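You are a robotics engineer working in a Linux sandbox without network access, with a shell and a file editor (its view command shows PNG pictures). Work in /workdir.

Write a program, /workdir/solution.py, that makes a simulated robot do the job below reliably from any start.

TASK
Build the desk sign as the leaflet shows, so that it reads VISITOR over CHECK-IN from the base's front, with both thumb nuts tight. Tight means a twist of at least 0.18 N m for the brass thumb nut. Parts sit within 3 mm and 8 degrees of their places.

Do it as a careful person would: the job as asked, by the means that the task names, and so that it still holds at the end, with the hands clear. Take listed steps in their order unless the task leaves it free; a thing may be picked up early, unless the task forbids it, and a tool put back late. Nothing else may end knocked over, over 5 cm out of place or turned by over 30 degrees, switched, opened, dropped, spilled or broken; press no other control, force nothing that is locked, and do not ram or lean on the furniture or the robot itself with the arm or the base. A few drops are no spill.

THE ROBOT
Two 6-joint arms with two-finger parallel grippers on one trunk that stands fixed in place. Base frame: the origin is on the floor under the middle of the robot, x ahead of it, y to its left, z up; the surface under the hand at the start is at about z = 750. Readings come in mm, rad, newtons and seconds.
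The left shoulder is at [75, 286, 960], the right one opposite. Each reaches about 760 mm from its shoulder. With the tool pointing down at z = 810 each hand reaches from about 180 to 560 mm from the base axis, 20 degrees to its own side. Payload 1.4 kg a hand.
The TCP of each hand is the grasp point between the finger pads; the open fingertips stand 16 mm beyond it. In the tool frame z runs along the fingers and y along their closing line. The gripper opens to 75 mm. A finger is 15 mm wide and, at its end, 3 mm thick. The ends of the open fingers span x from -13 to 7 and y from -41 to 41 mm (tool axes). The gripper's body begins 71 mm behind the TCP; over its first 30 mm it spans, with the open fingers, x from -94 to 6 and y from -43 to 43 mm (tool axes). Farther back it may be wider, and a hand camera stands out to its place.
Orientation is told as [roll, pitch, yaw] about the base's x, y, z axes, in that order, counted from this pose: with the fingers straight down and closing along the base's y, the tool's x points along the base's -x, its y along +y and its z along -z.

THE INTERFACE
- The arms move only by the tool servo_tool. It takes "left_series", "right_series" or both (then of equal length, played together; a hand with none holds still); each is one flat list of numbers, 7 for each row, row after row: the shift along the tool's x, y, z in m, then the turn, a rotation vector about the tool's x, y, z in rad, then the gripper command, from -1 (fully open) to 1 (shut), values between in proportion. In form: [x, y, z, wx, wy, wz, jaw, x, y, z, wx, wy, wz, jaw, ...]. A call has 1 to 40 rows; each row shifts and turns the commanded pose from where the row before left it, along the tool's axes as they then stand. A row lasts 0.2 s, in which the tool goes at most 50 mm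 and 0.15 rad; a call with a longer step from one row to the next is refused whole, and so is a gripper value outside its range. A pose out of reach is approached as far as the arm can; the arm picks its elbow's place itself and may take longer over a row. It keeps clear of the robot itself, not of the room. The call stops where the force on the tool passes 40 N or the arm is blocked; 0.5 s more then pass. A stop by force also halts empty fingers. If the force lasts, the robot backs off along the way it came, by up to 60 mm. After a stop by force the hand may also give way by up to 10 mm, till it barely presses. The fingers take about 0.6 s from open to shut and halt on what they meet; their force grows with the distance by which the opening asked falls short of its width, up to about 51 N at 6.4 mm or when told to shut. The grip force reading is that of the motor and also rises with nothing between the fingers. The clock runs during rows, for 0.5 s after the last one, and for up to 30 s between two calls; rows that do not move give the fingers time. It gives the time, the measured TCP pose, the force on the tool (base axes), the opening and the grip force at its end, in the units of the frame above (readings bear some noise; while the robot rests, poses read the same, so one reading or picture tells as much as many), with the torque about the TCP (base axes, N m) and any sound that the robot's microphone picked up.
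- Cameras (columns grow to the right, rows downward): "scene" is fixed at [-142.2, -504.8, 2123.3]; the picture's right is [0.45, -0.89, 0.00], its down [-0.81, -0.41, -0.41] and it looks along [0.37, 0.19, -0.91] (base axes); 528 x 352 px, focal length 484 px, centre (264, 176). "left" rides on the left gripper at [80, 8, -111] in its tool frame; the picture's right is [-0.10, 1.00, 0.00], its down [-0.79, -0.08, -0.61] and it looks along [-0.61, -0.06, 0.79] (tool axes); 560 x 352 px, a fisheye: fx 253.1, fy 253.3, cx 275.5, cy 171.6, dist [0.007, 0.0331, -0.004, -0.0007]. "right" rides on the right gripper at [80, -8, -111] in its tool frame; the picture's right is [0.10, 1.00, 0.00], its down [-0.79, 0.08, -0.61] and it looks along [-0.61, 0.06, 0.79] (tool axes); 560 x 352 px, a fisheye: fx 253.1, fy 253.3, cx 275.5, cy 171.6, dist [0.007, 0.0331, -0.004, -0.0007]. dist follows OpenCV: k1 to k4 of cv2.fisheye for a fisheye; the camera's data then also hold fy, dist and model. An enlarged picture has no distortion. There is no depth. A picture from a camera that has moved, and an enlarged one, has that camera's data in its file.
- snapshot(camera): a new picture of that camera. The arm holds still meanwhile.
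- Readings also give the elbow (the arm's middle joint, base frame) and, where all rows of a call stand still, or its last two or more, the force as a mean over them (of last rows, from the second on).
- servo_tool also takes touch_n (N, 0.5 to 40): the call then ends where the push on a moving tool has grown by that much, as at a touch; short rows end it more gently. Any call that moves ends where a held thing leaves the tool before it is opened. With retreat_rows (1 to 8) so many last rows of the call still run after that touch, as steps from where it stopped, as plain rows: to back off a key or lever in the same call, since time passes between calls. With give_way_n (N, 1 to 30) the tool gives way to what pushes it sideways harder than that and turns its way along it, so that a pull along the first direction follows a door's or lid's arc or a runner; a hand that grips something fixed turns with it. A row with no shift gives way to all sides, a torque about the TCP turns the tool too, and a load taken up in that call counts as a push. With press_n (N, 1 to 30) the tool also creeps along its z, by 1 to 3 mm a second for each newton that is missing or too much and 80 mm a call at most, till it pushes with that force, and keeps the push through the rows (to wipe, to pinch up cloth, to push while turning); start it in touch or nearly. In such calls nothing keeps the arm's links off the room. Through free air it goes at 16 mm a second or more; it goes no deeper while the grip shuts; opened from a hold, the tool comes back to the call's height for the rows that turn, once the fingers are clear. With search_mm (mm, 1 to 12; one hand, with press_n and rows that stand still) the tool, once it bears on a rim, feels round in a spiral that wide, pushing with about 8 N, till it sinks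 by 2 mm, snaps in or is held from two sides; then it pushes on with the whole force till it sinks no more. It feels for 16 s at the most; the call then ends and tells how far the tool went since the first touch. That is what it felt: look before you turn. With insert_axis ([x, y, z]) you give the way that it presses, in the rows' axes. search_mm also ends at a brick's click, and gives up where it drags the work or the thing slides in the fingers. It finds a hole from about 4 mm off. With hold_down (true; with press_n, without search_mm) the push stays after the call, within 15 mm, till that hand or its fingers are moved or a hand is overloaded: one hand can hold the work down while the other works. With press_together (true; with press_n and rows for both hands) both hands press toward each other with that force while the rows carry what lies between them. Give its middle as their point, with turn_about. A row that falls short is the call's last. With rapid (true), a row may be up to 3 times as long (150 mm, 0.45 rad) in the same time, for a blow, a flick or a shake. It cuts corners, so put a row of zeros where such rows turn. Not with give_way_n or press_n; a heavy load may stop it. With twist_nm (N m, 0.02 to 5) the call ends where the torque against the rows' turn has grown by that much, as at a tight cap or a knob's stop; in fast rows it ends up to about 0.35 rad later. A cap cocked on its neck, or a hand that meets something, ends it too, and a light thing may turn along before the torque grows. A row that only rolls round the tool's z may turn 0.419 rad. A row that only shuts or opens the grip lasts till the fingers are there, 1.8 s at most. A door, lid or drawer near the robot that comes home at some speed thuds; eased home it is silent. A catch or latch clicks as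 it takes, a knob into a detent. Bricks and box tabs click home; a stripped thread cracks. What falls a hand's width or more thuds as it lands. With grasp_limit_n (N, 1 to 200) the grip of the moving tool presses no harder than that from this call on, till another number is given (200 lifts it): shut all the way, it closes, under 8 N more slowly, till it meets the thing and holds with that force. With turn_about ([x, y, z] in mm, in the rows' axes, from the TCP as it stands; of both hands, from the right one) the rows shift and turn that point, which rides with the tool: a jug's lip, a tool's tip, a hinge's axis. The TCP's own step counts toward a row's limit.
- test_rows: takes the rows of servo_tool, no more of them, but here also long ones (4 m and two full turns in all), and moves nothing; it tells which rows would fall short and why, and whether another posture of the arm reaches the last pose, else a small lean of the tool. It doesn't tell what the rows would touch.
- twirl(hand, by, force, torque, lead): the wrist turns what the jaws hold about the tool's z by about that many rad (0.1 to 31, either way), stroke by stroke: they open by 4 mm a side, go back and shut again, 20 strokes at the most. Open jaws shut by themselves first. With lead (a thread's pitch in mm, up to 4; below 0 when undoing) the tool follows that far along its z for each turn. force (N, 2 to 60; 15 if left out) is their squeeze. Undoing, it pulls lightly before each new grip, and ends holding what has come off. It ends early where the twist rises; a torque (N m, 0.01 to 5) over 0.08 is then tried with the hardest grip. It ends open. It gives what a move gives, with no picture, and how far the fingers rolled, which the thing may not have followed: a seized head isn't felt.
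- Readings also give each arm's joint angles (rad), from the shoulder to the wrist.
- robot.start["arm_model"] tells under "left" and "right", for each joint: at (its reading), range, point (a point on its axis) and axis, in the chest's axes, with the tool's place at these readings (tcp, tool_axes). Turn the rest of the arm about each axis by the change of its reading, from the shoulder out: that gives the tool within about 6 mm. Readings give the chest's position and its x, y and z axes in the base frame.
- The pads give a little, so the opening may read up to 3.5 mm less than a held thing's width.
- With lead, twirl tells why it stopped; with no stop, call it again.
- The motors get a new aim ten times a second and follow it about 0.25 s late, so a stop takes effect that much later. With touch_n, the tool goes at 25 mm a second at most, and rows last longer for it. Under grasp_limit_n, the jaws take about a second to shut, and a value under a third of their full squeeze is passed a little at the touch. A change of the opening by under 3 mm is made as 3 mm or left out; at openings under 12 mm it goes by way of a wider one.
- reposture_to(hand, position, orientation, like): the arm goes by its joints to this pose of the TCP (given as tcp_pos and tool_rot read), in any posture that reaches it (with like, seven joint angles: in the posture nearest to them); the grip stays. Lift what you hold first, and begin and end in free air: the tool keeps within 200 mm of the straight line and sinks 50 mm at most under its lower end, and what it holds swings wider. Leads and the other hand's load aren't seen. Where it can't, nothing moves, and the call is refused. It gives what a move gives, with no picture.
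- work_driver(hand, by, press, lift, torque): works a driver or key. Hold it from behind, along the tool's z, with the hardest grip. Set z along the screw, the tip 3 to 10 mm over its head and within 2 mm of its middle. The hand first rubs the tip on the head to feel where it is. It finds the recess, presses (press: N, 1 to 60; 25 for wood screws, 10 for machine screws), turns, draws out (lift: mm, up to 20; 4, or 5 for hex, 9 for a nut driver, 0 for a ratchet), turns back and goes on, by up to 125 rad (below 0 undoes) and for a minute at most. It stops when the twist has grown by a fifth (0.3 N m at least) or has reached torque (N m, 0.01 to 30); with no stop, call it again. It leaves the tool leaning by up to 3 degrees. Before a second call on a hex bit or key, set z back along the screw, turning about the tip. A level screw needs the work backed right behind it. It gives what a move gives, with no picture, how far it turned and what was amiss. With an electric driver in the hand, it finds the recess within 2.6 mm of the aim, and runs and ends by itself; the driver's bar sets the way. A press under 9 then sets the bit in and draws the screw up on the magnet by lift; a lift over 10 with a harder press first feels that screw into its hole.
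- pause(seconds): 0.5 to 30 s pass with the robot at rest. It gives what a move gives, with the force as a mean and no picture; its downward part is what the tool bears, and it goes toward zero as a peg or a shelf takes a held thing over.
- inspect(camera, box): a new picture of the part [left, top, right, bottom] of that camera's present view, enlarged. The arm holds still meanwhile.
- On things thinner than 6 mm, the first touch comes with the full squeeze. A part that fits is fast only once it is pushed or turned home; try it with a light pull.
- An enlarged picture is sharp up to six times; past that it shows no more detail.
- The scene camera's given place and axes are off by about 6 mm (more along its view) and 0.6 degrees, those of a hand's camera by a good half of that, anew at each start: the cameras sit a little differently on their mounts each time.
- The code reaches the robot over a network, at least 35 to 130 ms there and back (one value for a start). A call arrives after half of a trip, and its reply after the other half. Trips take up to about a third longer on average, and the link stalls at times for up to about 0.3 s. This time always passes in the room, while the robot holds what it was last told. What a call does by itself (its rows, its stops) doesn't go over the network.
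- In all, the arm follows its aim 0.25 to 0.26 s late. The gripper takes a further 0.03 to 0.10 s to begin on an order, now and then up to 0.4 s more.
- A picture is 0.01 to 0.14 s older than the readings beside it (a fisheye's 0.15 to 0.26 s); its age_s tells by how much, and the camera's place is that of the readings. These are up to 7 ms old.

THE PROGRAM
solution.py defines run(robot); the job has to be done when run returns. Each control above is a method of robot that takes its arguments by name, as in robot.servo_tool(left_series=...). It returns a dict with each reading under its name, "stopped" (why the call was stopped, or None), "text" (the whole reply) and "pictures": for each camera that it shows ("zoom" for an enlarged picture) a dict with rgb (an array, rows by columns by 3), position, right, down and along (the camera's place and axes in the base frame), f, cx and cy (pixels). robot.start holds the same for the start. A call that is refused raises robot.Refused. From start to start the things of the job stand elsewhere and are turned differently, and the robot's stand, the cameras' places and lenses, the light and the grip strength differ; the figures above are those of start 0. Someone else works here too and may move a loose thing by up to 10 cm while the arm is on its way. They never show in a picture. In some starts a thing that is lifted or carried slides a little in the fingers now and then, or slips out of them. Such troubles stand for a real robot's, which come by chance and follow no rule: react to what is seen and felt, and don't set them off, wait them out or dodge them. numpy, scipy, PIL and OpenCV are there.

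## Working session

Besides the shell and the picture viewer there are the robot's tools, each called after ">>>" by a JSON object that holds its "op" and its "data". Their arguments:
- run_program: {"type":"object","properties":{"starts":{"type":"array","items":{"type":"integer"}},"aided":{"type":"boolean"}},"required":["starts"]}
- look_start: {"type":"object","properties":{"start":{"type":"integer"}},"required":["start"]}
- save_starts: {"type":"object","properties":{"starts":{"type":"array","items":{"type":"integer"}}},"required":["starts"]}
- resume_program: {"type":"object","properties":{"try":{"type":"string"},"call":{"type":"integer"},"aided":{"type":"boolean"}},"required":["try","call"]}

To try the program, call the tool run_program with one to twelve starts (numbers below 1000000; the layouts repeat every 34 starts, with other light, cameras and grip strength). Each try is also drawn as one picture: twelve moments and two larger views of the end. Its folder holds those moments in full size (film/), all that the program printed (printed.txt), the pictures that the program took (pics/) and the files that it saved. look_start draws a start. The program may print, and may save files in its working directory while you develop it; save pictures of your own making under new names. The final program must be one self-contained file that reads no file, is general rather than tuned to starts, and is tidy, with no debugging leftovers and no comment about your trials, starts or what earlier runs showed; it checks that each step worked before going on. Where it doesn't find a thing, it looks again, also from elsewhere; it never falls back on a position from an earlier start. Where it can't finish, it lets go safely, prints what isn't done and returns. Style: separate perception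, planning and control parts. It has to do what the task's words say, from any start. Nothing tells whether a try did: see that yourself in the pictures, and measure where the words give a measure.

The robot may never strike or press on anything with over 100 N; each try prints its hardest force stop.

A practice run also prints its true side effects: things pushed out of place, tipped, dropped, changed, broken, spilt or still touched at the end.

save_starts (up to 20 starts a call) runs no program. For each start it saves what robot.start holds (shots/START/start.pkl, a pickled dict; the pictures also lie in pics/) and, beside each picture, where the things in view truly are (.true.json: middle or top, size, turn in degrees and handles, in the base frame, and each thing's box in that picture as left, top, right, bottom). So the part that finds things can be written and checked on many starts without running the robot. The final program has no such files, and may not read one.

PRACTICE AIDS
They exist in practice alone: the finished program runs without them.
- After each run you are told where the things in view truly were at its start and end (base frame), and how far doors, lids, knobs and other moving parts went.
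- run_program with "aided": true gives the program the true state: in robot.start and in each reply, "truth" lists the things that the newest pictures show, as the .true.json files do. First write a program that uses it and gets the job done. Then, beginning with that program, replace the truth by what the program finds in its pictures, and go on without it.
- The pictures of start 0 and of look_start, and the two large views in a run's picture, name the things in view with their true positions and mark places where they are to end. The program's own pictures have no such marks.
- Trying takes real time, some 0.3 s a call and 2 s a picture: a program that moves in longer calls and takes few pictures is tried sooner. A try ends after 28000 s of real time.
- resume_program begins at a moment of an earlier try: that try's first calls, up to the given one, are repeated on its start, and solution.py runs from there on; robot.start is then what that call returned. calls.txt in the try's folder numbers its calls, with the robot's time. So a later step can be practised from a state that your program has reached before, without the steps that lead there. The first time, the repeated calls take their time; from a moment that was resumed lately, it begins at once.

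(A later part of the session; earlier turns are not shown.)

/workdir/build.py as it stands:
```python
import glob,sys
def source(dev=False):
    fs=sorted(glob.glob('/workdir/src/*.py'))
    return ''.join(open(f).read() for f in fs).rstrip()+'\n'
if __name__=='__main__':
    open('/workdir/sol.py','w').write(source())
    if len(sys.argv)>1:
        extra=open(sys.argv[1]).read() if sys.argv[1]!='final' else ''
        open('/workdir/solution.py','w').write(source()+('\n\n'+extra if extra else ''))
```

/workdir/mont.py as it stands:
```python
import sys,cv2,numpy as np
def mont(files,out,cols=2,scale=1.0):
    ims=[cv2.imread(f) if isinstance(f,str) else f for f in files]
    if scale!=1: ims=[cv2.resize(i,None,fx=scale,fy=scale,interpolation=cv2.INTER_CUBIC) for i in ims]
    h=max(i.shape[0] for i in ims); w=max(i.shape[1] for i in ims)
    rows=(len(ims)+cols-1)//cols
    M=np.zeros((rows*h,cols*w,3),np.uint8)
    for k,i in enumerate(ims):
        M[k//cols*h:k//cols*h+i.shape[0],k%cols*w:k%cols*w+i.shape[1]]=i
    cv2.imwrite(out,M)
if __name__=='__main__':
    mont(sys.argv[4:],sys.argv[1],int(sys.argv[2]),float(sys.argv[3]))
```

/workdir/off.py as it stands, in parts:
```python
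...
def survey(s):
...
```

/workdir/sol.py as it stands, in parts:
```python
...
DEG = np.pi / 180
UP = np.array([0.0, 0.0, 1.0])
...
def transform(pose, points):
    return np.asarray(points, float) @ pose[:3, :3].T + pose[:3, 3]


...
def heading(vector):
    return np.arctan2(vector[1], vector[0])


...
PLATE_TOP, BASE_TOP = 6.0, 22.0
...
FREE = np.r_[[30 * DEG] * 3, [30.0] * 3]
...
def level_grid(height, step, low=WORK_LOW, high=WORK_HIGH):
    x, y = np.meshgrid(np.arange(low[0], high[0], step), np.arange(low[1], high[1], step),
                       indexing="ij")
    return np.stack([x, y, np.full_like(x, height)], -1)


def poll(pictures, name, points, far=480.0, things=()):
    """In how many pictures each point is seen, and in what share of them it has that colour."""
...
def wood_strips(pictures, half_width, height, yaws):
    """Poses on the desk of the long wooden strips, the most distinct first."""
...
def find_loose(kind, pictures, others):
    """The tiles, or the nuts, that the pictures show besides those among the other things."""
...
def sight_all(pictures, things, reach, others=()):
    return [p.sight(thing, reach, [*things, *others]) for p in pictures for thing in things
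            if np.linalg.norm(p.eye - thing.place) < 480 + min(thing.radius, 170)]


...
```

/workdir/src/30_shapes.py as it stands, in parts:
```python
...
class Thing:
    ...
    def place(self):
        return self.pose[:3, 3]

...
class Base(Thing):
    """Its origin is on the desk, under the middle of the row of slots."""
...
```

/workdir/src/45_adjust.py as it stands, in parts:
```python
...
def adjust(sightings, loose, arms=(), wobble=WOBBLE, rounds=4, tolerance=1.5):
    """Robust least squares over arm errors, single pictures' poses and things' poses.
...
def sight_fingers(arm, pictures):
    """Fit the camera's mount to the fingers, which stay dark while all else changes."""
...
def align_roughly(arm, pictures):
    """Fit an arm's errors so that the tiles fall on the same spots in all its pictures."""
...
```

```bash
cd /workdir && cat src/45_adjust.py src/50_find.py
```

```text
# ======================================================================================
# Perception: fitting arms and things to what is seen
# ======================================================================================

WOBBLE = np.r_[[0.08 * DEG] * 3, [0.35] * 3]
FREE = np.r_[[30 * DEG] * 3, [30.0] * 3]
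LEVEL = np.r_[1e-5, 1e-5, 30 * DEG, 30.0, 30.0, 10.0]
ON_LEVEL = np.r_[LEVEL[:5], 1e-3]


def misfit(sighting):
    """Errors of a sighting, and how they change with the camera's and the thing's twist."""
    picture, thing = sighting.picture, sighting.thing
    world = transform(thing.pose, sighting.points)
    local = (world - picture.eye) @ picture.pose[:3, :3]
    normals = sighting.normals / np.linalg.norm(local, axis=1, keepdims=True)
    turned = normals @ picture.pose[:3, :3].T
    return ((normals * local).sum(1), -np.c_[np.cross(local, normals), normals],
            np.c_[np.cross(world - thing.place, turned), turned])


def agreement(sightings):
    """About the share of the expected edge points that were found where they belong."""
    good = sum(np.exp(-(misfit(s)[0] / 3)**2).sum() for s in sightings if len(s.points))
    return good / max(sum(s.expected for s in sightings), 1)


def adjust(sightings, loose, arms=(), wobble=WOBBLE, rounds=4, tolerance=1.5):
    """Robust least squares over arm errors, single pictures' poses and things' poses.

    `loose` maps each thing that may move to its expected pose and the spread about it.
    """
    sightings = [s for s in sightings if len(s.points)]
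    pictures = [] if wobble is None else list(dict.fromkeys(s.picture for s in sightings))
    columns, size = {}, 0
    for key, count in [*((a, len(Arm.SPREAD)) for a in arms), *((k, 6) for k in [*pictures, *loose])]:
        columns[key] = np.arange(size, size + count)
        size += count
    for _ in range(rounds):
        matrix, gradient = np.eye(size), np.zeros(size)
        for arm in arms:
            gradient[columns[arm]] = (arm.errors - Arm.TYPICAL) / Arm.SPREAD
        for picture in pictures:
            gradient[columns[picture]] = picture.wobble / wobble
        for thing, (expected, spread) in loose.items():
            gradient[columns[thing]] = difference(expected, thing.pose) / spread
        for sighting in sightings:
            picture, thing = sighting.picture, sighting.thing
            errors, by_camera, by_thing = misfit(sighting)
            blocks = []
            if isinstance(thing, Fingertips):
                blocks.append((columns[picture.arm][Arm.MOUNT], by_camera * Arm.SPREAD[Arm.MOUNT]))
            else:
                if picture in columns:
                    blocks.append((columns[picture], by_camera * wobble))
                if picture.arm in columns:
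                    if picture.response is None:
                        picture.response = picture.arm.camera_response(picture.joints, picture.preload)
                    blocks.append((columns[picture.arm], by_camera @ picture.response))
                if thing in loose:
                    blocks.append((columns[thing], by_thing * loose[thing][1]))
            if not blocks:
                continue
            index = np.concatenate([b[0] for b in blocks])
            slopes = np.concatenate([b[1] for b in blocks], axis=1)
            weighted = slopes.T / (1 + (errors / tolerance)**2)
            matrix[np.ix_(index, index)] += weighted @ slopes
            gradient[index] += weighted @ errors
        step = -np.linalg.solve(matrix, gradient)
        for arm in arms:
            arm.errors = arm.errors + step[columns[arm]] * Arm.SPREAD
        for picture in pictures:
            picture.wobble = picture.wobble + step[columns[picture]] * wobble
            picture.update()
        for thing, (_, spread) in loose.items():
            thing.pose = nudged(thing.pose, step[columns[thing]] * spread)


def refine(thing, pictures, others, reaches, spread=FREE, far=480.0):
    """Fit a thing's pose to its edges in pictures whose poses stay; gives the agreement."""
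    pictures = [p for p in pictures if np.linalg.norm(p.eye - thing.place) < far]
    expected, sightings = thing.pose, []
    for reach in reaches:
        sightings = [p.sight(thing, reach, others) for p in pictures]
        adjust(sightings, {thing: (expected, spread)}, wobble=None, rounds=3, tolerance=max(1.5, reach))
    return agreement(sightings)


def sight_fingers(arm, pictures):
    """Fit the camera's mount to the fingers, which stay dark while all else changes."""
    picture = copy.copy(pictures[0])
    picture.rgb = np.sort([p.rgb for p in pictures], axis=0)[-2]
    for reach in (9, 5, 2.5, 1.5):
        sighting = picture.sight(Fingertips(picture), reach)
        adjust([sighting], {}, [arm], tolerance=max(1.5, 2 * reach))
    for other in pictures:
        other.update()
    return sighting


def tile_spots(picture):
    """Middles of the blue patches that have a tile's size, as pixels."""
    count, labels, stats, middles = cv2.connectedComponentsWithStats(picture.mask("blue"))
    cut = np.bincount(labels[picture.mask("open") == 0], minlength=count) > 0
    distance = np.linalg.norm(picture.on_level(middles, DESK + 24) - picture.eye, axis=1)
    area = stats[:, cv2.CC_STAT_AREA] * (distance / picture.focal[0])**2
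    return middles[~cut & (distance < 520) & (area > 250) & (area < 2200)]


def align_roughly(arm, pictures):
    """Fit an arm's errors so that the tiles fall on the same spots in all its pictures."""
    spots = [tile_spots(p) for p in pictures]
    owner = np.concatenate([np.full(len(s), i) for i, s in enumerate(spots)])
    responses = [p.pose[:3, :3] @ arm.camera_response(p.joints, p.preload).reshape(2, 3, -1)
                 for p in pictures]
    free = np.ones(len(Arm.SPREAD), bool)
    free[Arm.MOUNT] = False
    for width in (22, 18, 15, 12, 10, 8, 6, 5, 4, 4, 3, 3):
        places, slopes = [], []
        for picture, pixels, (turn, move) in zip(pictures, spots, responses):
            rays = picture.on_level(pixels, DESK + 24) - picture.eye
            motion = move + np.cross(turn.T, rays[:, None]).transpose(0, 2, 1)
            motion -= (rays / rays[:, 2:])[:, :, None] * motion[:, 2:]
            places.append((picture.eye + rays)[:, :2])
            slopes.append(motion[:, :2])
        places, slopes = np.concatenate(places), np.concatenate(slopes)
        first, second = cKDTree(places).query_pairs(3 * width, output_type="ndarray").T
        errors = places[first] - places[second]
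        weights = np.exp(-(errors**2).sum(1) / (2 * width**2)) * (owner[first] != owner[second])
        slopes = (slopes[first] - slopes[second]) * free
        weighted = slopes * weights[:, None, None] / (3 * width**2)
        matrix = np.eye(len(Arm.SPREAD)) + np.einsum("nij,nik->jk", weighted, slopes)
        gradient = free * (arm.errors - Arm.TYPICAL) / Arm.SPREAD
        gradient += np.einsum("nij,ni->j", weighted, errors)
        arm.errors = arm.errors - np.linalg.solve(matrix, gradient) * Arm.SPREAD
        for picture in pictures:
            picture.update()


# ======================================================================================
# Perception: finding the things
# ======================================================================================

WORK_LOW, WORK_HIGH = np.array([100.0, -860.0]), np.array([800.0, 600.0])


def level_grid(height, step, low=WORK_LOW, high=WORK_HIGH):
    x, y = np.meshgrid(np.arange(low[0], high[0], step), np.arange(low[1], high[1], step),
                       indexing="ij")
    return np.stack([x, y, np.full_like(x, height)], -1)


def poll(pictures, name, points, far=480.0, things=()):
    """In how many pictures each point is seen, and in what share of them it has that colour."""
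    views, hits = np.zeros(points.shape[:-1]), np.zeros(points.shape[:-1])
    for picture in pictures:
        near = ((points - picture.eye)**2).sum(-1) < far**2
        if near.any():
            seen, hit = picture.shows(name, points[near])
            clear = ~picture.hidden(points[near], things)
            views[near] += seen & clear
            hits[near] += hit & clear
    return views, hits / np.maximum(views, 1)


def shades(pictures, points, far):
    """The log brightness of the points in each picture, masked where they aren't seen."""
    layers = []
    for picture in pictures:
        seen = picture.shows("open", points)[0] & (((points - picture.eye)**2).sum(-1) < far**2)
        grey = np.log(sample(picture.rgb.mean(2), picture.project(points)) + 6)
        layers.append(np.ma.array(grey, mask=~seen))
    return np.ma.stack(layers)


def match_pattern(evidence, grid, pattern, yaws, apart, count):
    """The best poses on the desk of a pattern in a map, with their scores."""
    step = grid[1, 0, 0] - grid[0, 0, 0]
    offsets = level_grid(0, step, (-190, -190), (190.5, 190.5))
    best, turn = np.full(evidence.shape, -np.inf), np.zeros(evidence.shape)
    for yaw in yaws:
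        kernel = sum(weight * region / region.sum() for weight, region
                     in pattern(*np.moveaxis(offsets @ rot_z(yaw), 2, 0)[:2]))
        score = cv2.filter2D(evidence.astype(np.float32), -1, kernel.astype(np.float32),
                             borderType=cv2.BORDER_CONSTANT)
        turn[score > best] = yaw
        best = np.maximum(best, score)
    matches = []
    for _ in range(count):
        cell = np.unravel_index(best.argmax(), best.shape)
        pose = frame(rot_z(turn[cell]), (*grid[cell][:2], DESK))
        matches.append((best[cell], pose))
        best[np.all(np.abs(transform(inverse(pose), grid)[..., :2]) < apart, axis=-1)] = -np.inf
    return matches


def wood_strips(pictures, half_width, height, yaws):
    """Poses on the desk of the long wooden strips, the most distinct first."""
    def pattern(x, y):
        across, along = np.abs(x) - half_width, np.abs(y) - HALF_LENGTH
        return ((1.0, (across < 0) & (along < 0)), (-0.8, (np.abs(across - 11) < 9) & (along < 0)),
                (-0.2, (across < 0) & (np.abs(along - 11) < 9)))

    grid = level_grid(DESK + height, 2.0)
    near_views, near_share = poll(pictures, "wood", grid)
    views, share = poll(pictures, "wood", grid, 750.0)
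    evidence = (2 * np.where(near_views > 0, near_share, share) - 1) * (views > 0)
    return [pose for score, pose in match_pattern(evidence, grid, pattern, yaws, (24, 300), 6)
            if score > 0.6]


def find_base(pictures):
    """The strip that bears the posts."""
    def post_score(pose):
        scores = []
        for post in Base.posts:
            around = level_grid(0, 3.0, (-9, -9), (10, 10)) + (*post, 0)
            points = transform(pose, around[:, :, None] + np.arange(30, 110, 10)[:, None] * UP)
            scores.append(poll(pictures, "brass", points)[1].mean(-1).max())
        return max(scores) + min(scores)

    strips = wood_strips(pictures, 20, BASE_TOP - 6, np.arange(-45, 46, 1.5) * DEG)
    scores = [post_score(pose) for pose in strips]
    return Base(strips[np.argmax(scores)]) if scores and max(scores) > 0.5 else None


def find_rails(pictures, base):
    """The rails that lie about: for each kind the one that fits best."""
    found = {}
    for pose in wood_strips(pictures, 14, 20, np.arange(-90, 90, 1.5) * DEG):
        if np.abs(transform(inverse(base.pose), pose[:3, 3])[0]) < 25:
            continue
        rails = [Rail(raised(pose, 14), slotted) for slotted in (False, True)]
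        fits = [refine(rail, pictures, [base], (8, 5, 3, 2), LEVEL, 650) for rail in rails]
        slotted = int(fits[1] > 0.6 and fits[1] > fits[0] - 0.15)
        if fits[slotted] > max(0.5, found.get(slotted, (0,))[0]):
            found[slotted] = fits[slotted], rails[slotted]
    return [rail for _, rail in found.values()]


def find_trays(pictures):
    def pattern(x, y):
        inside = np.maximum(np.abs(x) - 100, np.abs(y) - 85)
        slot = np.min([np.maximum(np.abs(x - a) - 6.5, np.abs(y - b) - 15.5) for a, b in Tray.slots], 0)
        return ((-1.0, slot < 0), (1.0, (slot > 1) & (slot < 8)),
                (1.0, np.abs(inside + 4) < 3), (-1.0, np.abs(inside - 4) < 3))

    grid = level_grid(DESK + TRAY_TOP, 2.0)
    layers = shades(pictures, grid, 430.0)
    detail = np.ma.stack([layer - cv2.blur(layer.data, (15, 15)) for layer in layers])
    evidence = np.clip(detail.mean(0).filled(0), -0.12, 0.12)
    matches = match_pattern(evidence, grid, pattern, np.arange(-30, 31, 1.5) * DEG, (170, 150), 2)
    return [Tray(pose) for score, pose in matches if score > 0.1]


def find_leaflet(pictures, base):
    """The leaning plane behind the base that shows the leaflet's dark plan of the sign."""
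    def board(x, y, yaw):
        return base.pose @ frame(rot_z(yaw), (x, y, 0))

    step, low = 4.0, np.array([130.0, -330.0, 0.0])
    volume = np.stack([level_grid(z, step, low[:2], (450, 260)) for z in np.arange(0, 84, step)], 2)
    layers = shades(pictures, transform(base.pose, volume), 620.0)
    shade = (layers - np.ma.median(layers.reshape(len(layers), -1), axis=1)[:, None, None, None])
    shade = shade.mean(0).filled(0)
    y, z = (a.ravel() for a in np.meshgrid(np.arange(-215, -4, 5.0), np.arange(18, 90, 3.0)))
    border = np.maximum(np.abs(y + 102) - 92, np.abs(z - 54) - 22)
    dark, light = np.abs(border + 4) < 3, np.abs(border - 5) < 4
    probes = transform(Leaflet.face, np.c_[0 * y, y, z][dark | light])
    weights = (light / light.sum() - dark / dark.sum())[dark | light]
    places = level_grid(0, 3.0, (150, -90), (350, 110)).reshape(-1, 3)
    results = []
    for yaw in np.arange(-20, 21, 2) * DEG:
        cells = (places[:, None] + probes @ rot_z(yaw).T - low) / step
        scores = ndimage.map_coordinates(shade, np.moveaxis(cells, 2, 0), order=1) @ weights
        results.append((scores.max(), *places[scores.argmax(), :2], yaw))
    score, *where = max(results)
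    return Leaflet(board(*where)) if score > 0.25 else None


def settled(pose, within=5 * DEG):
    """The pose set level if it is nearly so, and whether it was."""
    axis = np.abs(pose[2, :3]).argmax()
    upright = pose[:3, axis] * np.sign(pose[2, axis])
    if upright[2] < np.cos(within):
        return pose, False
    turn = unit(np.cross(upright, UP)) * np.arccos(min(upright[2], 1))
    return nudged(pose, np.r_[turn, 0, 0, 0]), True


def coloured_spots(pictures, colour, known, heights):
    """Spots that have the colour in nearly all the pictures that show them."""
    spots = []
    for height in heights:
        grid = level_grid(DESK + height, 3.0)
        views, share = poll(pictures, colour, grid, 520.0)
        marked = (views >= 2) & (share > 0.65)
        for thing in known:
            marked[marked] = thing.distance(grid[marked]) > 5
        labels = ndimage.label(marked)[0]
        weight = ndimage.uniform_filter(marked * 1.0, 5) * marked
        while weight.max() > 0.35:
            cell = np.unravel_index(weight.argmax(), weight.shape)
            around = (np.linalg.norm(grid - grid[cell], axis=-1) < 30) & (labels == labels[cell])
            spot = grid[around].mean(0)
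            weight[around] = 0
            if all(np.linalg.norm((spot - other)[:2]) > 22 for other in spots):
                spots.append(spot)
    return spots


class Hull:
    """The volume around a spot that has a colour in all pictures."""

    STEP = 2.5

    def __init__(self, pictures, colour, spot):
        self.low = np.r_[spot[:2] - 50, DESK - 10]
        heights = np.arange(self.low[2], spot[2] + 55, self.STEP)
        volume = np.stack([level_grid(z, self.STEP, self.low, self.low + 101) for z in heights], 2)
        self.share = np.clip((poll(pictures, colour, volume, 520.0)[1] - 0.4) / 0.5, 0, 1)

    def fill(self, inside, shell, axes, origins):
        """For many poses, how well a shape's inner points are in and its outer points are out."""
        points = np.einsum("nij,pj->inp", axes, np.r_[inside, shell]) + origins.T[:, :, None]
        values = ndimage.map_coordinates(self.share, (points - self.low[:, None, None]) / self.STEP,
                                         order=1)
        sunk = np.maximum(DESK + 1 - points[2, :, :len(inside)].min(1), 0)
        return values[:, :len(inside)].mean(1) - 0.7 * values[:, len(inside):].mean(1) - 0.05 * sunk

    def best_pose(self, inside, shell, axes, origins, spread):
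        """Improve the best of these poses by random steps; gives its score and the pose."""
        random = np.random.default_rng(0)
        for scale in (1, 0.8, 0.6, 0.4, 0.25):
            parents = np.repeat(np.argsort(-self.fill(inside, shell, axes, origins))[:5], 30)
            steps = random.normal(0, scale, (len(parents), 6)) * spread
            steps[::30] = 0
            axes = Rotation.from_rotvec(steps[:, :3]).as_matrix() @ axes[parents]
            origins = origins[parents] + steps[:, 3:]
        scores = self.fill(inside, shell, axes, origins)
        return scores.max(), frame(axes[scores.argmax()], origins[scores.argmax()])


def tile_guesses(hull, spot):
    """Likely poses of a tile: standing, on its side, flat, and leaning."""
    lattice = np.array(list(itertools.product((-1, 0, 1), (-1, -0.4, 0.4, 1), (-1, -0.5, 0, 0.5, 1))))
    inside = lattice * (TILE / 2 - 2)
    shell = np.concatenate([np.where(np.arange(3) == k, lattice * (TILE / 2 + 3.5), inside)[
        np.abs(lattice[:, k]) == 1] for k in range(3)])
    random, count, level, leaning = np.random.default_rng(0), 700, [], []
    for rest, size in zip((np.eye(3), rot_x(np.pi / 2), rot_y(np.pi / 2)), TILE[::-1]):
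        axes = Rotation.from_euler("z", random.uniform(0, np.pi, count)).as_matrix() @ rest
        floors = random.choice([0, 0, TRAY_FLOOR, TRAY_TOP, BASE_TOP], count)
        origins = np.c_[spot[:2] + random.uniform(-13, 13, (count, 2)), DESK + floors + size / 2]
        level.append((*hull.best_pose(inside, shell, axes, origins, np.r_[0, 0, 0.15, 2.5, 2.5, 0]), LEVEL))
        leaning.append((*hull.best_pose(inside, shell, axes, origins, np.r_[[0.2] * 3, [3.0] * 3]), FREE))
    return level[:1] + sorted(level[1:], key=lambda g: -g[0]) + sorted(leaning, key=lambda g: -g[0])


def nut_guesses(hull, spot):
    """Likely poses of a nut: upright, and with its axis in other directions."""
    inside = np.r_[circle(10.5, 6, 10), circle(10.5, -1, 10), circle(5, 3, 5), circle(7, -6, 8)]
    shell = np.r_[circle(16, 6, 12), circle(16, -1, 12), circle(7, 11, 6), circle(13, -7, 8),
                  circle(6, -11, 5)]
    random, count, guesses = np.random.default_rng(0), 200, []
    turns = [rot_z(yaw * DEG) @ rot_y(tilt * DEG)
             for tilt in (45, 90, 135) for yaw in range(0, 360, 45)] + [rot_y(np.pi)]
    for turn in [np.eye(3), *turns]:
        origins = np.c_[spot[:2] + random.uniform(-9, 9, (count, 2)), DESK + random.uniform(8, 32, count)]
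        pose = hull.best_pose(inside, shell, np.tile(turn, (count, 1, 1)), origins, np.r_[0, 0, 0, 2, 2, 2])
        guesses.append((*pose, FREE if guesses else LEVEL))
    return guesses[:1] + sorted(guesses[1:], key=lambda g: -g[0])[:12]


def fit_at(kind, pictures, spot, others):
    """The tile or nut at a spot, with how well it agrees; the plainest pose that fits wins."""
    guesses = (tile_guesses if kind is Tile else nut_guesses)(Hull(pictures, kind.colour, spot), spot)
    top, best = max(guess[0] for guess in guesses), (0.0, None)
    for score, pose, spread in guesses:
        if score < max(0.25, top - 0.25):
            continue
        thing = kind(pose)
        fit = refine(thing, pictures, others, (4, 2.5, 2), spread, 520.0)
        if fit > best[0] + (0.06 if spread is FREE and best[1] and settled(best[1].pose)[1] else 0):
            best = fit, thing
        if best[0] > 0.78:
            break
    return best


def find_loose(kind, pictures, others):
    """The tiles, or the nuts, that the pictures show besides those among the other things."""
    found = []
    known = [t for t in others if isinstance(t, (kind, Leaflet)) or (kind is Nut and isinstance(t, Base))]
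    for spot in coloured_spots(pictures, kind.colour, known, (19, 8, 32)):
        if any(thing.distance(spot) < 3 for thing in found):
            continue
        fit, thing = fit_at(kind, pictures, spot, [*others, *found])
        if fit > 0.3 and all(t.distance(thing.place) > 3 for t in [*found, *known]):
            thing.fit = fit
            found.append(thing)
    return found


def resting(thing):
    """What is expected of a thing's pose: level if it nearly is so, on the desk if near it."""
    pose, level = settled(thing.pose, 4 * DEG)
    if not level:
        return thing.pose, FREE
    lift = pose[2, 3] - DESK - (np.abs(pose[2, :3]) @ TILE / 2 if isinstance(thing, Tile) else 0)
    if isinstance(thing, Base) or (isinstance(thing, Tile) and abs(lift) < 2):
        return raised(pose, -lift), ON_LEVEL
    return pose, LEVEL


def sight_all(pictures, things, reach, others=()):
    return [p.sight(thing, reach, [*things, *others]) for p in pictures for thing in things
            if np.linalg.norm(p.eye - thing.place) < 480 + min(thing.radius, 170)]


def calibrate_arm(arm, pictures):
    """Fit one arm's errors to its own pictures; gives its fingers' sighting and its base."""
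    fingers = sight_fingers(arm, pictures)
    align_roughly(arm, pictures)
    tiles = find_loose(Tile, pictures, [])
    for reach in (5, 3):
        loose = {t: (t.pose, np.r_[[3 * DEG] * 2, FREE[2:]]) for t in tiles}
        adjust([fingers, *sight_all(pictures, tiles, reach)], loose, [arm], tolerance=reach)
    base = find_base(pictures)
    if base is not None:
        refine(base, pictures, tiles, (10, 6, 4), np.r_[[2 * DEG] * 3, [10.0] * 3], 700)
        level = frame(rot_z(heading(base.pose[:3, 0])), (*base.place[:2], DESK))
        for reach in (4, 3):
            loose = {base: (level, ON_LEVEL), **{t: (t.pose, FREE) for t in tiles}}
            sightings = sight_all(pictures, [base, *tiles], reach)
            adjust([fingers, *sightings], loose, [arm], tolerance=reach)
        base.fit = agreement([s for s in sightings if s.thing is base])
    return fingers, base


def move_arm(arm, pictures, motion):
    """Carry an arm's model, with its pictures, by a rigid motion of the room."""
    foot = shift(*arm.foot)
    moved = inverse(foot) @ motion @ foot @ twist_frame(arm.errors[Arm.FOOT])
    arm.errors[Arm.FOOT] = np.r_[rotation_vector(moved), moved[:3, 3]]
    for picture in pictures:
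        picture.update()
```

```bash
cd /workdir && cat off.py t1.py sv.py xl.py views.py solution.py tr.py; cat t2.py | head -50
```

```text
"""offline helpers"""
import sys,os,time,pickle; sys.path.insert(0,'/workdir')
os.environ['OMP_NUM_THREADS']='1'; os.environ['OPENBLAS_NUM_THREADS']='1'
if not os.environ.get('NB'): os.system('python /workdir/build.py')
from sol import *
import sol, xl, sv
from mont import mont
from tr import truth
np.set_printoptions(precision=2,suppress=True,linewidth=200,legacy="1.25")
def survey(s):
    d=sv.load(s); arms={}; pics={'left':[],'right':[]}; zoom={}
    for p in d['pics']:
        side=p['side']
        if side not in arms: arms[side]=Arm(side,inverse(xl.read(p['reading'],side))@camera_pose(p))
        q=Picture(p,arms[side],arms[side].backward(p['cmd']),75.); q.tag=p['tag']
        if p['tag']=='fingers': zoom[side]=q
        else: pics[side].append(q)
    for side in pics:
        w=balance_white(pics[side])
        for q in pics[side]+[zoom[side]]: q.white=w
    return arms,pics,zoom
def ortho(pics,z,x=(100,750),y=(-800,450),step=2.,far=450):
    X,Y=np.meshgrid(np.arange(x[1],x[0],-step),np.arange(y[1],y[0],-step),indexing='ij'); P=np.stack([X,Y,np.full_like(X,z)],-1)
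    acc=np.zeros(X.shape+(3,)); W=np.zeros(X.shape)+1e-12
    for p in pics:
        seen,_=p.shows('blue',P); dist=np.linalg.norm(P-p.eye,axis=-1); w=seen*(dist<far)*(300/dist)**4
        acc+=w[...,None]*sample(p.rgb,p.project(P)); W+=w
    return np.clip(acc/W[...,None]*1.3,0,255).astype('u1')[...,::-1].copy()
def draw(p,sightings,scale=2,gam=.75):
    im=cv2.resize((255*(p.rgb[...,::-1]/255.)**gam).astype('u1'),None,fx=scale,fy=scale,interpolation=cv2.INTER_CUBIC)
    for s in sightings:
        if s.picture is p and len(s.points):
            e=misfit(s)[0]
            for uv,k in zip(p.project(transform(s.thing.pose,s.points)),e):
                cv2.circle(im,tuple(int(round(v*16)) for v in (uv+.5)*scale-.5),14,(0,255,0) if abs(k)<2.5 else (0,0,255),-1,cv2.LINE_AA,4)
    return im
from off import *
def calib(s,v=True):
    arms,pics,zoom=survey(s); t=time.time(); allp=pics['right']+pics['left']; T=[]
    def tick(): T.append(round(time.time()-t-sum(T),1))
    C={k:calibrate_arm(arms[k],pics[k]) for k in ('right','left')}; B={k:c[1] for k,c in C.items()}; F=[c[0] for c in C.values()]; tick()
    if None in B.values(): print(s,'no base',B); return
    base=B['right']; move_arm(arms['left'],pics['left'],base.pose@inverse(B['left'].pose))
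    trays=find_trays(allp); tick(); leaf=find_leaflet(allp,base); tick(); oth=trays+[leaf]*(leaf is not None)
    rails=find_rails(allp,base); tick(); tiles=find_loose(Tile,allp,[base]+oth+rails); tick()
    things=[base]+rails+tiles
    for reach in (3,2):
        S=sight_all(allp,things,reach,oth)
        adjust(F+S,{q:resting(q) for q in things},list(arms.values()))
    tick(); nuts=find_loose(Nut,allp,things+oth); tick()
    st=Stand(np.eye(4)); sf=refine(st,allp,[],(20,10,5,3),ON_LEVEL,1500)
    ag=lambda q:round(agreement([x for x in S if x.thing is q]),2)
    rel=lambda q:(lambda M:(round(M[0,3]),round(M[1,3]),round(heading(M[:3,0])/DEG)))(inverse(base.pose)@q.pose)
    # compare with the truth after a rigid alignment
    tr=[x for x in truth(s) if 'tile' in x['name']]; X=np.array([x['centre'] for x in tr]); Y=np.array([q.place for q in tiles]); j=np.linalg.norm(X[:,None]-Y,axis=2).argmin(1)
    ok=np.linalg.norm(X-Y[j],axis=1)<30; a=X[ok,0]+1j*X[ok,1]; b=Y[j[ok],0]+1j*Y[j[ok],1]; r=((a-a.mean())*(b-b.mean()).conj()).sum(); r/=abs(r)
    e=abs((b-b.mean())*r-(a-a.mean())); ez=Y[j[ok],2]-X[ok,2]
    print(s,'base',[round(b.fit,2) for b in B.values()],ag(base),'rails',[(int(r.slotted),ag(r),round(r.place[2])) for r in rails],len(tiles),np.sort([ag(q) for q in tiles])[:2],'miss',(~ok).sum(),'err',e.max().round(1),abs(ez).max().round(1),'tilt',[round(np.arccos(abs(q.pose[2,2]))/DEG) for q in tiles if abs(q.pose[2,2])<.998],
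      'nuts',[(round(n.fit,2),round(n.place[2]),round(np.arccos(min(1,n.pose[2,2]))/DEG)) for n in nuts],[rel(q) for q in oth],round(sf,2),flush=True)
    if v:
        print(T)
        for q in tiles: print(q.place,q.pose[2,:3],round(q.fit,2),ag(q))
    return dict(arms=arms,pics=pics,base=base,rails=rails,tiles=tiles,nuts=nuts,trays=trays,leaflet=leaf,stand=st)
if __name__=='__main__':
    for s in map(int,sys.argv[1:]):
        r=calib(s,len(sys.argv)==2)
        if r:
            for p in r['pics']['left']+r['pics']['right']: p.masks={}
            pickle.dump(r,open(f'/tmp/cal{s}.pkl','wb'))
import pickle,glob,numpy as np,cv2
def load(s):
    f=sorted(glob.glob(f'/workdir/runs/00[78]_start{s}/data.pkl'))[-1]
    return pickle.load(open(f,'rb'))
if __name__=='__main__':
    import sys
    from mont import mont
    d=load(int(sys.argv[1])); tags=sys.argv[2].split(',')
    mont([p['rgb'][...,::-1] for t in tags for p in d['pics'] if p['tag']==t],'v/a.png',int(sys.argv[3]),float(sys.argv[4]))
"""experiment helpers"""
import numpy as np, pickle, time
from scipy.spatial.transform import Rotation as Rot
np.set_printoptions(precision=3,suppress=True,linewidth=200)
R0=np.diag([-1.,1,-1]); SG={'right':1,'left':-1}
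def rx(a): c,s=np.cos(a),np.sin(a); return np.array([[1,0,0],[0,c,-s],[0,s,c]])
def ry(a): c,s=np.cos(a),np.sin(a); return np.array([[c,0,s],[0,1,0],[-s,0,c]])
def rz(a): c,s=np.cos(a),np.sin(a); return np.array([[c,-s,0],[s,c,0],[0,0,1]])
def T(R=np.eye(3),p=(0,0,0)):
    M=np.eye(4); M[:3,:3]=R; M[:3,3]=p; return M
def inv(M): return T(M[:3,:3].T,-M[:3,:3].T@M[:3,3])
L1,L2,L3,BEND=264.,252.24,74.,1.811; TOOL=np.array([44,0,166.3])
LO=np.array([-2.5,-1.536,.035,-1.536,-1.536,-2.059]); HI=np.array([2.5,2.059,3.054,1.536,1.536,2.059])
def canon(side,q): s=SG[side]; return np.array([s*q[0],q[1],q[3],q[4],-s*(q[5]-np.pi/2),s*q[6]])
def fk(side,c):
    a1=c[1]-np.pi/2; a2=c[1]+c[2]-BEND; a3=c[1]+c[2]+c[3]-np.pi/2
    r=20+L1*np.cos(a1)+L2*np.cos(a2)+L3*np.cos(a3); z=960-L1*np.sin(a1)-L2*np.sin(a2)-L3*np.sin(a3)
    R=rz(c[0])@ry(a3-np.pi/2)@rx(c[4])@R0@rz(c[5])
    return T(R,np.array([60+r*np.cos(c[0]),-300*SG[side]+r*np.sin(c[0]),z])+R@TOOL)
def ik(side,M,margin=0.02):
    R=M[:3,:3]; W=M[:3,3]-R@TOOL-[60,-300*SG[side],960]
    az=np.arctan2(W[1],W[0]); Q=rz(-az)@R; z=Q[:,2]
    roll=np.arcsin(np.clip(z[1],-1,1)); th=np.arctan2(-z[0],-z[2]); a3=th+np.pi/2
    S=(ry(th)@rx(roll)@R0).T@Q; spin=np.arctan2(S[1,0],S[0,0])
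    r=np.hypot(W[0],W[1])-20-L3*np.cos(a3); h=-W[2]-L3*np.sin(a3)
    k=(r*r+h*h-L1*L1-L2*L2)/(2*L1*L2)
    if abs(k)>1: return None
    b=np.arccos(k); a1=np.arctan2(h,r)-np.arctan2(L2*np.sin(b),L1+L2*np.cos(b)); a2=a1+b
    c=np.array([az,a1+np.pi/2,a2-a1-np.pi/2+BEND,0,roll,spin]); c[3]=a3+np.pi/2-c[1]-c[2]
    return c if np.all(c>LO+margin) and np.all(c<HI-margin) else None
def pose(x,y,z,yaw=0,pitch=0,roll=0):
    "degrees; pitch, roll about the yawed axes"
    return T(rz(np.radians(yaw))@ry(np.radians(pitch))@rx(np.radians(roll))@R0,(x,y,z))
def read(r,side): return T(Rot.from_euler('xyz',r[side+'_tool_rot']).as_matrix()@R0,r[side+'_tcp_pos'])
class X:
    def __init__(s,robot):
        s.robot=robot; s.last=robot.start; s.cmd={k:read(robot.start,k) for k in SG}; s.jaw={k:-1. for k in SG}; s.log=[]; s.pics=[]
    def q(s,side): return canon(side,s.last[side+'_joint angles'])
    def tcp(s,side): return read(s.last,side)
    def path(s,side,Ms,settle=2,**kw):
        rows=[]; c=s.cmd[side]
        for M in Ms:
            d=inv(c)@M; rows.append([*(d[:3,3]/1000),*Rot.from_matrix(d[:3,:3]).as_rotvec(),s.jaw[side]]); c=M
        rows+=[[0]*6+[s.jaw[side]]]*settle
        for i in range(0,len(rows),40):
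            r=s.robot.servo_tool(**{side+'_series':[float(v) for w in rows[i:i+40] for v in w]},**kw); s.last=r
            if r['stopped']: break
        s.cmd[side]=c
        if r['stopped'] or 'short' in r['text']:
            print('STOP',r['stopped'],[l for l in r['text'].split('\n') if 'short' in l]); s.cmd[side]=s.tcp(side)
        s.log.append((side,s.cmd[side],{k:v for k,v in r.items() if k not in('pictures','text')}))
        return r
    def joints(s,side,c1,settle=2,speed=1,**kw):
        c0=ik(side,s.cmd[side],-1)
        for n in range(1,200):
            Ms=[fk(side,c0+(c1-c0)*i/n) for i in range(n+1)]
            D=[inv(a)@b for a,b in zip(Ms,Ms[1:])]
            if all(np.linalg.norm(d[:3,3])<45*speed and Rot.from_matrix(d[:3,:3]).magnitude()<.14*speed for d in D): break
        return s.path(side,Ms[1:],settle,**kw)
    def line(s,side,M,step=40,settle=2,**kw):
        A=s.cmd[side]; w=Rot.from_matrix(M[:3,:3]@A[:3,:3].T).as_rotvec(); d=M[:3,3]-A[:3,3]
        n=int(max(1,np.ceil(np.linalg.norm(d)/step),np.ceil(np.linalg.norm(w)/.14)))
        return s.path(side,[T(Rot.from_rotvec(w*i/n).as_matrix()@A[:3,:3],A[:3,3]+d*i/n) for i in range(1,n+1)],settle,**kw)
    def grip(s,side,gap,**kw):
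        s.jaw[side]=float(np.clip(1-2*gap/75,-1,1)); return s.path(side,[],3,**kw)
    def snap(s,side,tag='',box=None):
        r=s.robot.snapshot(camera=side) if box is None else s.robot.inspect(camera=side,box=[float(b) for b in box])
        p=dict(r['pictures'][side if box is None else 'zoom']); p.update(side=side,tag=tag,truth=r.get('truth'),reading={k:v for k,v in s.last.items() if k not in('pictures','text','truth')},cmd=s.cmd.get(side))
        s.pics.append(p); return p
    def save(s): pickle.dump(dict(log=s.log,pics=s.pics),open('data.pkl','wb'))
RIGHT=[(290,-230,985,0,0,0),(250,-60,975,30,-8,0),(400,-120,975,-60,0,15),(430,-330,965,-105,0,0),(260,-380,985,-100,10,0),(400,-500,965,-115,0,10),(220,-560,975,-50,-5,0),(260,-660,975,35,0,0),(470,-540,975,65,5,-12),(250,-440,960,75,-10,0),(430,-300,950,95,0,0),(330,-140,945,100,-20,0),(250,-230,985,115,10,-15)]
LEFT=[(440,220,975,95,0,-10),(270,160,985,75,0,0),(380,40,975,40,0,-12),(290,30,985,-15,0,-10),(260,130,960,-80,0,0),(450,130,960,-90,-15,10),(460,330,975,-95,10,0),(260,400,975,-85,0,0),(240,330,985,-20,0,0)]
import sys; sys.path.insert(0,'/workdir')
from xl import *
from views import *
def run(robot):
    x=X(robot)
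    try:
        x.joints('left',ik('left',pose(200,520,985,55)),0)
        for i,v in enumerate(RIGHT):
            x.joints('right',ik('right',pose(*v)),3); x.snap('right',f'R{i}')
            if i==0: x.snap('right','fingers',[185,90,375,230])
        x.joints('right',ik('right',pose(200,-520,985,-55)),0)
        for i,v in enumerate(LEFT[::-1]):
            x.joints('left',ik('left',pose(*v)),3); x.snap('left',f'L{i}')
            if i==0: x.snap('left','fingers',[185,90,375,230])
    finally: x.save()
import json,glob,pickle
def truth(s):
    out=[]
    for c in ['scene','left','right']:
        d=json.load(open(f'shots/{s}/pics/000_{c}.true.json'))
        for t in d['things']:
            if not any(o['name']==t['name'] and o['centre']==t['centre'] for o in out): out.append(t)
    return out
if __name__=='__main__':
  for s in range(34):
    T=truth(s); d=pickle.load(open(f'shots/{s}/start.pkl','rb'))
    print(s,len(T),'L',d['left_tcp_pos'],'R',d['right_tcp_pos'],'cam',d['pictures']['scene']['position'],d['pictures']['scene']['f'])
    print('    ',' '.join(f"{t['name'].replace('letter ','').replace(' tile','').replace(' rail','R')}({t['centre'][0]:.0f},{t['centre'][1]:.0f},{t['centre'][2]:.0f}|{t['yaw']:.0f}{'|T'+str(t['tilt']) if t['tilt'] else ''})" for t in T))
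from off import *
ims=[]
for s in (3,6):
    arms,pics,zoom,base,rails,tiles=pickle.load(open(f'/tmp/true{s}.pkl','rb')); allp=pics['left']+pics['right']
    for z in (800,820,830,840,860):
        o=np.clip(np.hstack([ortho(allp,z,x=(80,200),y=y,step=1,far=500) for y in ((330,480),(-470,-320))])*1.8,0,255).astype('u1').copy()
        cv2.putText(o,str(z),(130,12),0,.4,(0,0,255))
        for k in (160,120): cv2.line(o,(0,200-k),(8,200-k),(0,0,255))
        for k in (40,260+0): cv2.line(o,(k+(10 if k>100 else 0),0),(k+(10 if k>100 else 0),8),(0,0,255))
        ims.append(o)
mont(ims,'v/a.png',5,1)
```

```bash
cd /workdir && python build.py && (NB=1 python t1.py 0 1 2 3 4 5 6 7 8 9 10 11 > /tmp/a.txt 2>&1 & NB=1 python t1.py 12 13 14 15 16 17 18 19 20 21 22 > /tmp/b.txt 2>&1; wait); cat /tmp/a.txt /tmp/b.txt
```

```text
0 base [0.83, 0.78] 0.82 rails [(0, 0.78, 764), (1, 0.88, 764)] 15 [0.7  0.71] miss 0 err 2.7 0.7 tilt [] nuts [(0.81, 772, 29), (0.82, 771, 0)] [(51, -285, 1), (33, 309, 1), (234, 18, 7)] 0.48
1 base [0.85, 0.86] 0.86 rails [(0, 0.8, 764), (1, 0.8, 764)] 15 [0.65 0.69] miss 0 err 2.8 0.8 tilt [69] nuts [(0.73, 771, 0), (0.64, 761, 46)] [(38, 303, 0), (42, -299, 0), (234, 18, -6)] 0.45
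2 base [0.86, 0.76] 0.84 rails [(0, 0.87, 764), (1, 0.86, 764)] 15 [0.76 0.78] miss 4 err 1.5 0.5 tilt [] nuts [(0.79, 771, 0), (0.85, 771, 0)] [(56, 292, -2), (34, -308, -8), (243, 22, -8)] 0.48
3 base [0.86, 0.81] 0.85 rails [(0, 0.88, 764), (1, 0.84, 764)] 15 [0.72 0.79] miss 0 err 2.7 0.9 tilt [] nuts [(0.9, 771, 0), (0.6, 760, 0)] [(35, -292, -4), (50, 294, 0), (233, -2, -7)] 0.54
4 base [0.87, 0.71] 0.83 rails [(0, 0.85, 764), (1, 0.85, 764)] 15 [0.75 0.76] miss 0 err 2.2 0.8 tilt [] nuts [(0.77, 772, 80), (0.79, 771, 0)] [(42, -300, -1), (42, 304, -1), (230, 26, 2)] 0.47
5 base [0.85, 0.8] 0.84 rails [(0, 0.83, 764), (1, 0.87, 764)] 15 [0.73 0.77] miss 0 err 1.4 0.3 tilt [] nuts [(0.8, 771, 0), (0.77, 771, 0)] [(41, -297, -2), (38, 303, 1), (206, 3, -4)] 0.43
6 base [0.84, 0.82] 0.84 rails [(0, 0.79, 764), (1, 0.91, 764)] 15 [0.68 0.68] miss 0 err 1.9 0.6 tilt [] nuts [(0.8, 771, 0), (0.85, 771, 0)] [(41, -304, 0), (47, 300, 0), (221, -19, 2)] 0.51
7 base [0.23, 0.27] 0.29 rails [] 11 [0.27 0.34] miss 6 err 20.3 14.6 tilt [42, 90, 18, 24] nuts [(0.59, 751, 0)] [(83, 287, -9), (160, -74, -2), (233, 21, -4)] 0.16
8 base [0.82, 0.74] 0.82 rails [(0, 0.8, 764), (1, 0.8, 764)] 15 [0.68 0.68] miss 0 err 2.5 0.6 tilt [] nuts [(0.72, 771, 0), (0.8, 771, 0)] [(43, -296, 1), (34, 308, 1), (213, 31, -5)] 0.34
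9 base [0.23, 0.77] 0.35 rails [] 7 [0.49 0.6 ] miss 8 err 2.4 0.3 tilt [77] nuts [(0.6, 771, 0)] [(25, 314, 2), (164, -71, -2), (188, 37, -2)] 0.34
10 base [0.88, 0.87] 0.88 rails [(0, 0.87, 764), (1, 0.86, 764)] 15 [0.64 0.73] miss 0 err 2.1 0.5 tilt [90] nuts [(0.83, 771, 0), (0.77, 771, 0)] [(39, -306, 0), (44, 296, 0), (207, 33, -4)] 0.45
11 base [0.29, 0.83] 0.51 rails [] 12 [0.27 0.49] miss 5 err 15.7 15.2 tilt [13, 7] nuts [(0.64, 771, 0)] [(27, 318, 2), (84, -36, 5), (238, 24, -6)] 0.21
12 base [0.84, 0.74] 0.82 rails [(0, 0.76, 764), (1, 0.86, 764)] 15 [0.67 0.73] miss 0 err 2.8 0.5 tilt [90] nuts [(0.82, 771, 0), (0.85, 771, 0)] [(45, -281, 3), (-6, 344, 7), (216, 31, 7)] 0.51
13 base [0.84, 0.8] 0.83 rails [(0, 0.81, 764), (1, 0.85, 764)] 15 [0.68 0.75] miss 3 err 1.8 0.2 tilt [] nuts [(0.86, 771, 0), (0.83, 771, 0)] [(67, 290, -2), (43, -314, -2), (216, 0, 0)] 0.46
14 base [0.86, 0.8] 0.86 rails [(0, 0.8, 764), (1, 0.9, 764)] 15 [0.37 0.72] miss 2 err 2.2 0.5 tilt [14] nuts [(0.87, 771, 0), (0.79, 771, 0)] [(45, -292, 2), (21, 312, 2), (217, 49, 0)] 0.49
15 base [0.23, 0.43] 0.36 rails [] 8 [0.36 0.58] miss 7 err 21.5 19.7 tilt [90] nuts [(0.5, 761, 0)] [(-8, 319, 8), (175, -2, 2), (208, 70, 3)] 0.2
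16 base [0.83, 0.63] 0.8 rails [(0, 0.81, 764), (1, 0.86, 764)] 15 [0.59 0.66] miss 0 err 3.4 0.5 tilt [] nuts [(0.69, 761, 0), (0.79, 758, 0)] [(42, -306, 0), (44, 298, 0), (218, 8, 6)] 0.5
17 base [0.22, 0.73] 0.4 rails [] 13 [0.31 0.32] miss 3 err 15.6 8.9 tilt [19, 90] nuts [(0.58, 763, 149)] [(33, 295, 1), (155, -67, 0), (205, 13, -3)] 0.14
18 base [0.84, 0.62] 0.83 rails [(0, 0.83, 763), (1, 0.81, 763)] 15 [0.74 0.75] miss 0 err 2.8 5.0 tilt [] nuts [(0.87, 771, 0), (0.77, 769, 0)] [(40, -306, 0), (47, 298, 0), (227, 8, -1)] 0.48
19 base [0.83, 0.68] 0.78 rails [(0, 0.78, 764), (1, 0.85, 764)] 15 [0.62 0.64] miss 0 err 3.3 0.6 tilt [90] nuts [(0.74, 771, 0), (0.85, 771, 0)] [(22, -292, -3), (57, 295, -1), (242, -43, 11)] 0.47
20 base [0.85, 0.75] 0.82 rails [(0, 0.85, 764), (1, 0.87, 764)] 15 [0.52 0.74] miss 0 err 6.8 8.9 tilt [90] nuts [(0.81, 771, 0), (0.66, 762, 87)] [(38, -309, -1), (49, 295, 0), (216, -14, -1)] 0.51
21 base [0.79, 0.79] 0.79 rails [(0, 0.8, 764), (1, 0.76, 764)] 15 [0.61 0.68] miss 0 err 2.5 0.9 tilt [] nuts [(0.83, 771, 0), (0.49, 761, 0)] [(41, 302, -1), (43, -300, -1), (241, 14, -6)] 0.49
22 base [0.85, 0.35] 0.76 rails [(0, 0.64, 764), (1, 0.69, 764)] 10 [0.42 0.43] miss 4 err 11.4 21.3 tilt [90, 23, 90] nuts [(0.75, 771, 0), (0.49, 775, 0)] [(43, -309, -2), (41, 21, -2), (205, -14, -1)] 0.33
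```

```bash
cd /workdir && cat > t2.py <<'EOF'
from off import *
for s in map(int,sys.argv[1:]):
    arms,pics,zoom=survey(s)
    for k in ('right','left'):
        arm,pictures=arms[k],pics[k]
        fingers = sight_fingers(arm, pictures); align_roughly(arm, pictures)
        tiles = find_loose(Tile, pictures, [])
        for reach in (5, 3):
            loose = {t: (t.pose, np.r_[[3 * DEG] * 2, FREE[2:]]) for t in tiles}
            adjust([fingers, *sight_all(pictures, tiles, reach)], loose, [arm], tolerance=reach)
        print(s,k,len(tiles),np.array([t.fit for t in tiles]),np.array([t.place[2] for t in tiles]).round())
        strips = wood_strips(pictures, 20, BASE_TOP - 6, np.arange(-45, 46, 1.5) * DEG)
        for pose in strips:
            sc=[]
            for post in Base.posts:
                around = level_grid(0, 3.0, (-9, -9), (10, 10)) + (*post, 0)
                points = transform(pose, around[:, :, None] + np.arange(30, 110, 10)[:, None] * UP)
                sc.append([poll(pictures, c, points)[1].mean(-1).max() for c in ('brass','wood')])
            print('   ',pose[:2,3],round(heading(pose[:3,0])/DEG),np.array(sc).ravel())
EOF
(NB=1 python t2.py 7 9 11 > /tmp/a.txt 2>&1 & NB=1 python t2.py 15 17 22 > /tmp/b.txt 2>&1; wait); cat /tmp/a.txt /tmp/b.txt
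```

```text
7 right 14 [0.69 0.45 0.46 0.32 0.62 0.63 0.68 0.46 0.69 0.48 0.71 0.39 0.62 0.46] [745. 743. 744. 753. 737. 746. 745. 734. 744. 751. 742. 746. 746. 741.]
    [168.  88.] 0 [0.   0.85 0.   0.12]
    [ 542. -262.] 6 [0.   0.26 0.03 0.29]
    [ 390. -270.] 0 [0.45 0.44 0.39 0.53]
    [ 476. -262.] 3 [0.03 0.53 0.   0.33]
    [ 636. -248.] 3 [0.06 0.21 0.   0.25]
    [ 174. -626.] -3 [0.   0.12 0.   0.85]
7 left 8 [0.71 0.72 0.55 0.48 0.84 0.68 0.4  0.64] [739. 745. 750. 747. 744. 747. 751. 743.]
    [ 172. -230.] -2 [0.   0.   0.   0.62]
    [ 548. -258.] 3 [0.   0.   0.04 0.58]
    [ 486. -262.] 4 [0.   0.   0.04 0.71]
    [ 642. -296.] 3 [0.   0.   0.   0.25]
    [ 400. -242.] 4 [0.   0.   0.62 0.54]
    [180. 266.] 0 [0.   0.41 0.   0.88]
9 right 13 [0.76 0.48 0.59 0.59 0.37 0.47 0.6  0.54 0.38 0.57 0.82 0.38 0.48] [744. 749. 742. 732. 743. 736. 742. 742. 745. 749. 741. 756. 754.]
    [ 304. -216.] 0 [0.29 0.25 0.38 0.44]
    [ 450. -196.] 0 [0.   0.36 0.   0.17]
    [ 388. -202.] 0 [0.03 0.26 0.   0.37]
    [ 550. -230.] 0 [0.   0.23 0.   0.29]
    [ 574. -160.] -10 [0.   0.42 0.   0.25]
9 left 8 [0.82 0.84 0.66 0.71 0.5  0.5  0.56 0.44] [765. 764. 767. 765. 773. 773. 773. 771.]
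    [ 296. -204.] 0 [0. 0. 1. 1.]
    [ 458. -212.] 0 [0.   0.   0.03 0.57]
    [ 392. -218.] 0 [0.   0.   0.   0.58]
    [ 566. -292.] 0 [0.   0.   0.   0.25]
    [ 592. -272.] -15 [0. 0. 0. 0.]
11 right 9 [0.76 0.47 0.56 0.44 0.36 0.47 0.42 0.68 0.41] [732. 718. 726. 729. 729. 725. 731. 727. 730.]
    [486. -82.] 4 [0.03 0.46 0.   0.1 ]
    [ 342. -100.] 0 [0.44 0.36 0.5  0.33]
    [ 600. -118.] -4 [0.06 0.28 0.   0.25]
11 left 8 [0.75 0.68 0.59 0.48 0.36 0.42 0.39 0.43] [761. 762. 760. 766. 759. 758. 765. 766.]
    [ 362. -100.] 0 [1.   0.75 1.   0.62]
    [520. -92.] 4 [0.12 0.38 0.06 0.47]
    [458. -96.] 4 [0.   0.25 0.03 0.69]
    [ 628. -294.] -9 [0.   0.   0.   0.12]
    [ 676. -148.] -21 [0.   0.   0.   0.12]
15 right 10 [0.57 0.65 0.51 0.45 0.45 0.48 0.39 0.62 0.37 0.46] [726. 743. 737. 742. 734. 743. 745. 757. 745. 744.]
    [ 282. -162.] 3 [0.25 0.37 0.5  0.5 ]
    [ 428. -152.] 0 [0.   0.25 0.03 0.2 ]
    [ 368. -152.] 0 [0.03 0.38 0.   0.31]
    [ 530. -184.] 0 [0.05 0.19 0.   0.42]
    [ 554. -112.] -12 [0.   0.41 0.   0.25]
    [ 458. -684.] 42 [0.   1.   0.   0.16]
15 left 8 [0.8  0.9  0.75 0.44 0.78 0.37 0.45 0.56] [746. 748. 739. 751. 737. 751. 750. 748.]
    [ 308. -130.] 0 [1.  1.  0.4 0.5]
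    [ 398. -134.] 0 [0.   0.12 0.   0.47]
    [ 462. -130.] 0 [0.   0.12 0.03 0.31]
    [ 580. -172.] -12 [0.   0.12 0.   0.23]
    [ 554. -178.] 3 [0.   0.12 0.   0.34]
17 right 11 [0.76 0.82 0.77 0.53 0.52 0.62 0.52 0.5  0.66 0.51 0.45] [746. 744. 739. 766. 741. 732. 739. 726. 748. 744. 774.]
    [ 498. -152.] 0 [0.03 0.41 0.04 0.22]
    [ 352. -168.] 0 [0.21 0.24 0.44 0.39]
    [ 438. -154.] 0 [0.03 0.41 0.   0.25]
    [ 576. -160.] 0 [0.04 0.28 0.   0.38]
    [ 174. -294.] 0 [0.   0.46 0.   0.09]
    [ 600. -100.] -10 [0.   0.44 0.   0.19]
17 left 9 [0.64 0.63 0.48 0.38 0.38 0.46 0.45 0.46 0.43] [761. 761. 763. 765. 767. 756. 756. 767. 738.]
    [ 484. -166.] 0 [0.12 0.12 0.07 0.59]
    [ 328. -158.] 0 [0.5  0.38 1.   0.84]
    [ 422. -162.] 0 [0.   0.   0.06 0.72]
    [ 570. -200.] 0 [0.   0.   0.   0.25]
    [ 594. -192.] -15 [0.   0.   0.   0.12]
22 right 12 [0.76 0.8  0.41 0.82 0.46 0.44 0.64 0.44 0.66 0.36 0.52 0.48] [752. 753. 750. 750. 750. 755. 754. 755. 755. 756. 773. 775.]
    [ 564. -218.] -2 [0.03 0.52 0.06 0.38]
    [ 498. -226.] 0 [0.03 0.51 0.04 0.35]
    [ 408. -204.] 0 [0.85 0.35 0.81 0.48]
    [180. 106.] 0 [0.   0.83 0.   0.25]
    [ 648. -224.] 3 [0.06 0.28 0.   0.42]
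    [ 192. -616.] 0 [0.   0.25 0.   0.75]
22 left 8 [0.69 0.62 0.72 0.7  0.71 0.59 0.61 0.49] [736. 734. 723. 730. 722. 736. 738. 733.]
    [ 172. -210.] 0 [0.   0.   0.   0.58]
    [ 532. -202.] 0 [0.   0.   0.   0.56]
    [ 378. -190.] 0 [0.   0.   1.   0.88]
    [ 472. -220.] 0 [0.   0.   0.   0.83]
    [ 624. -214.] -6 [0.   0.   0.   0.25]
    [174. 262.] 0 [0.   0.49 0.   0.58]
```

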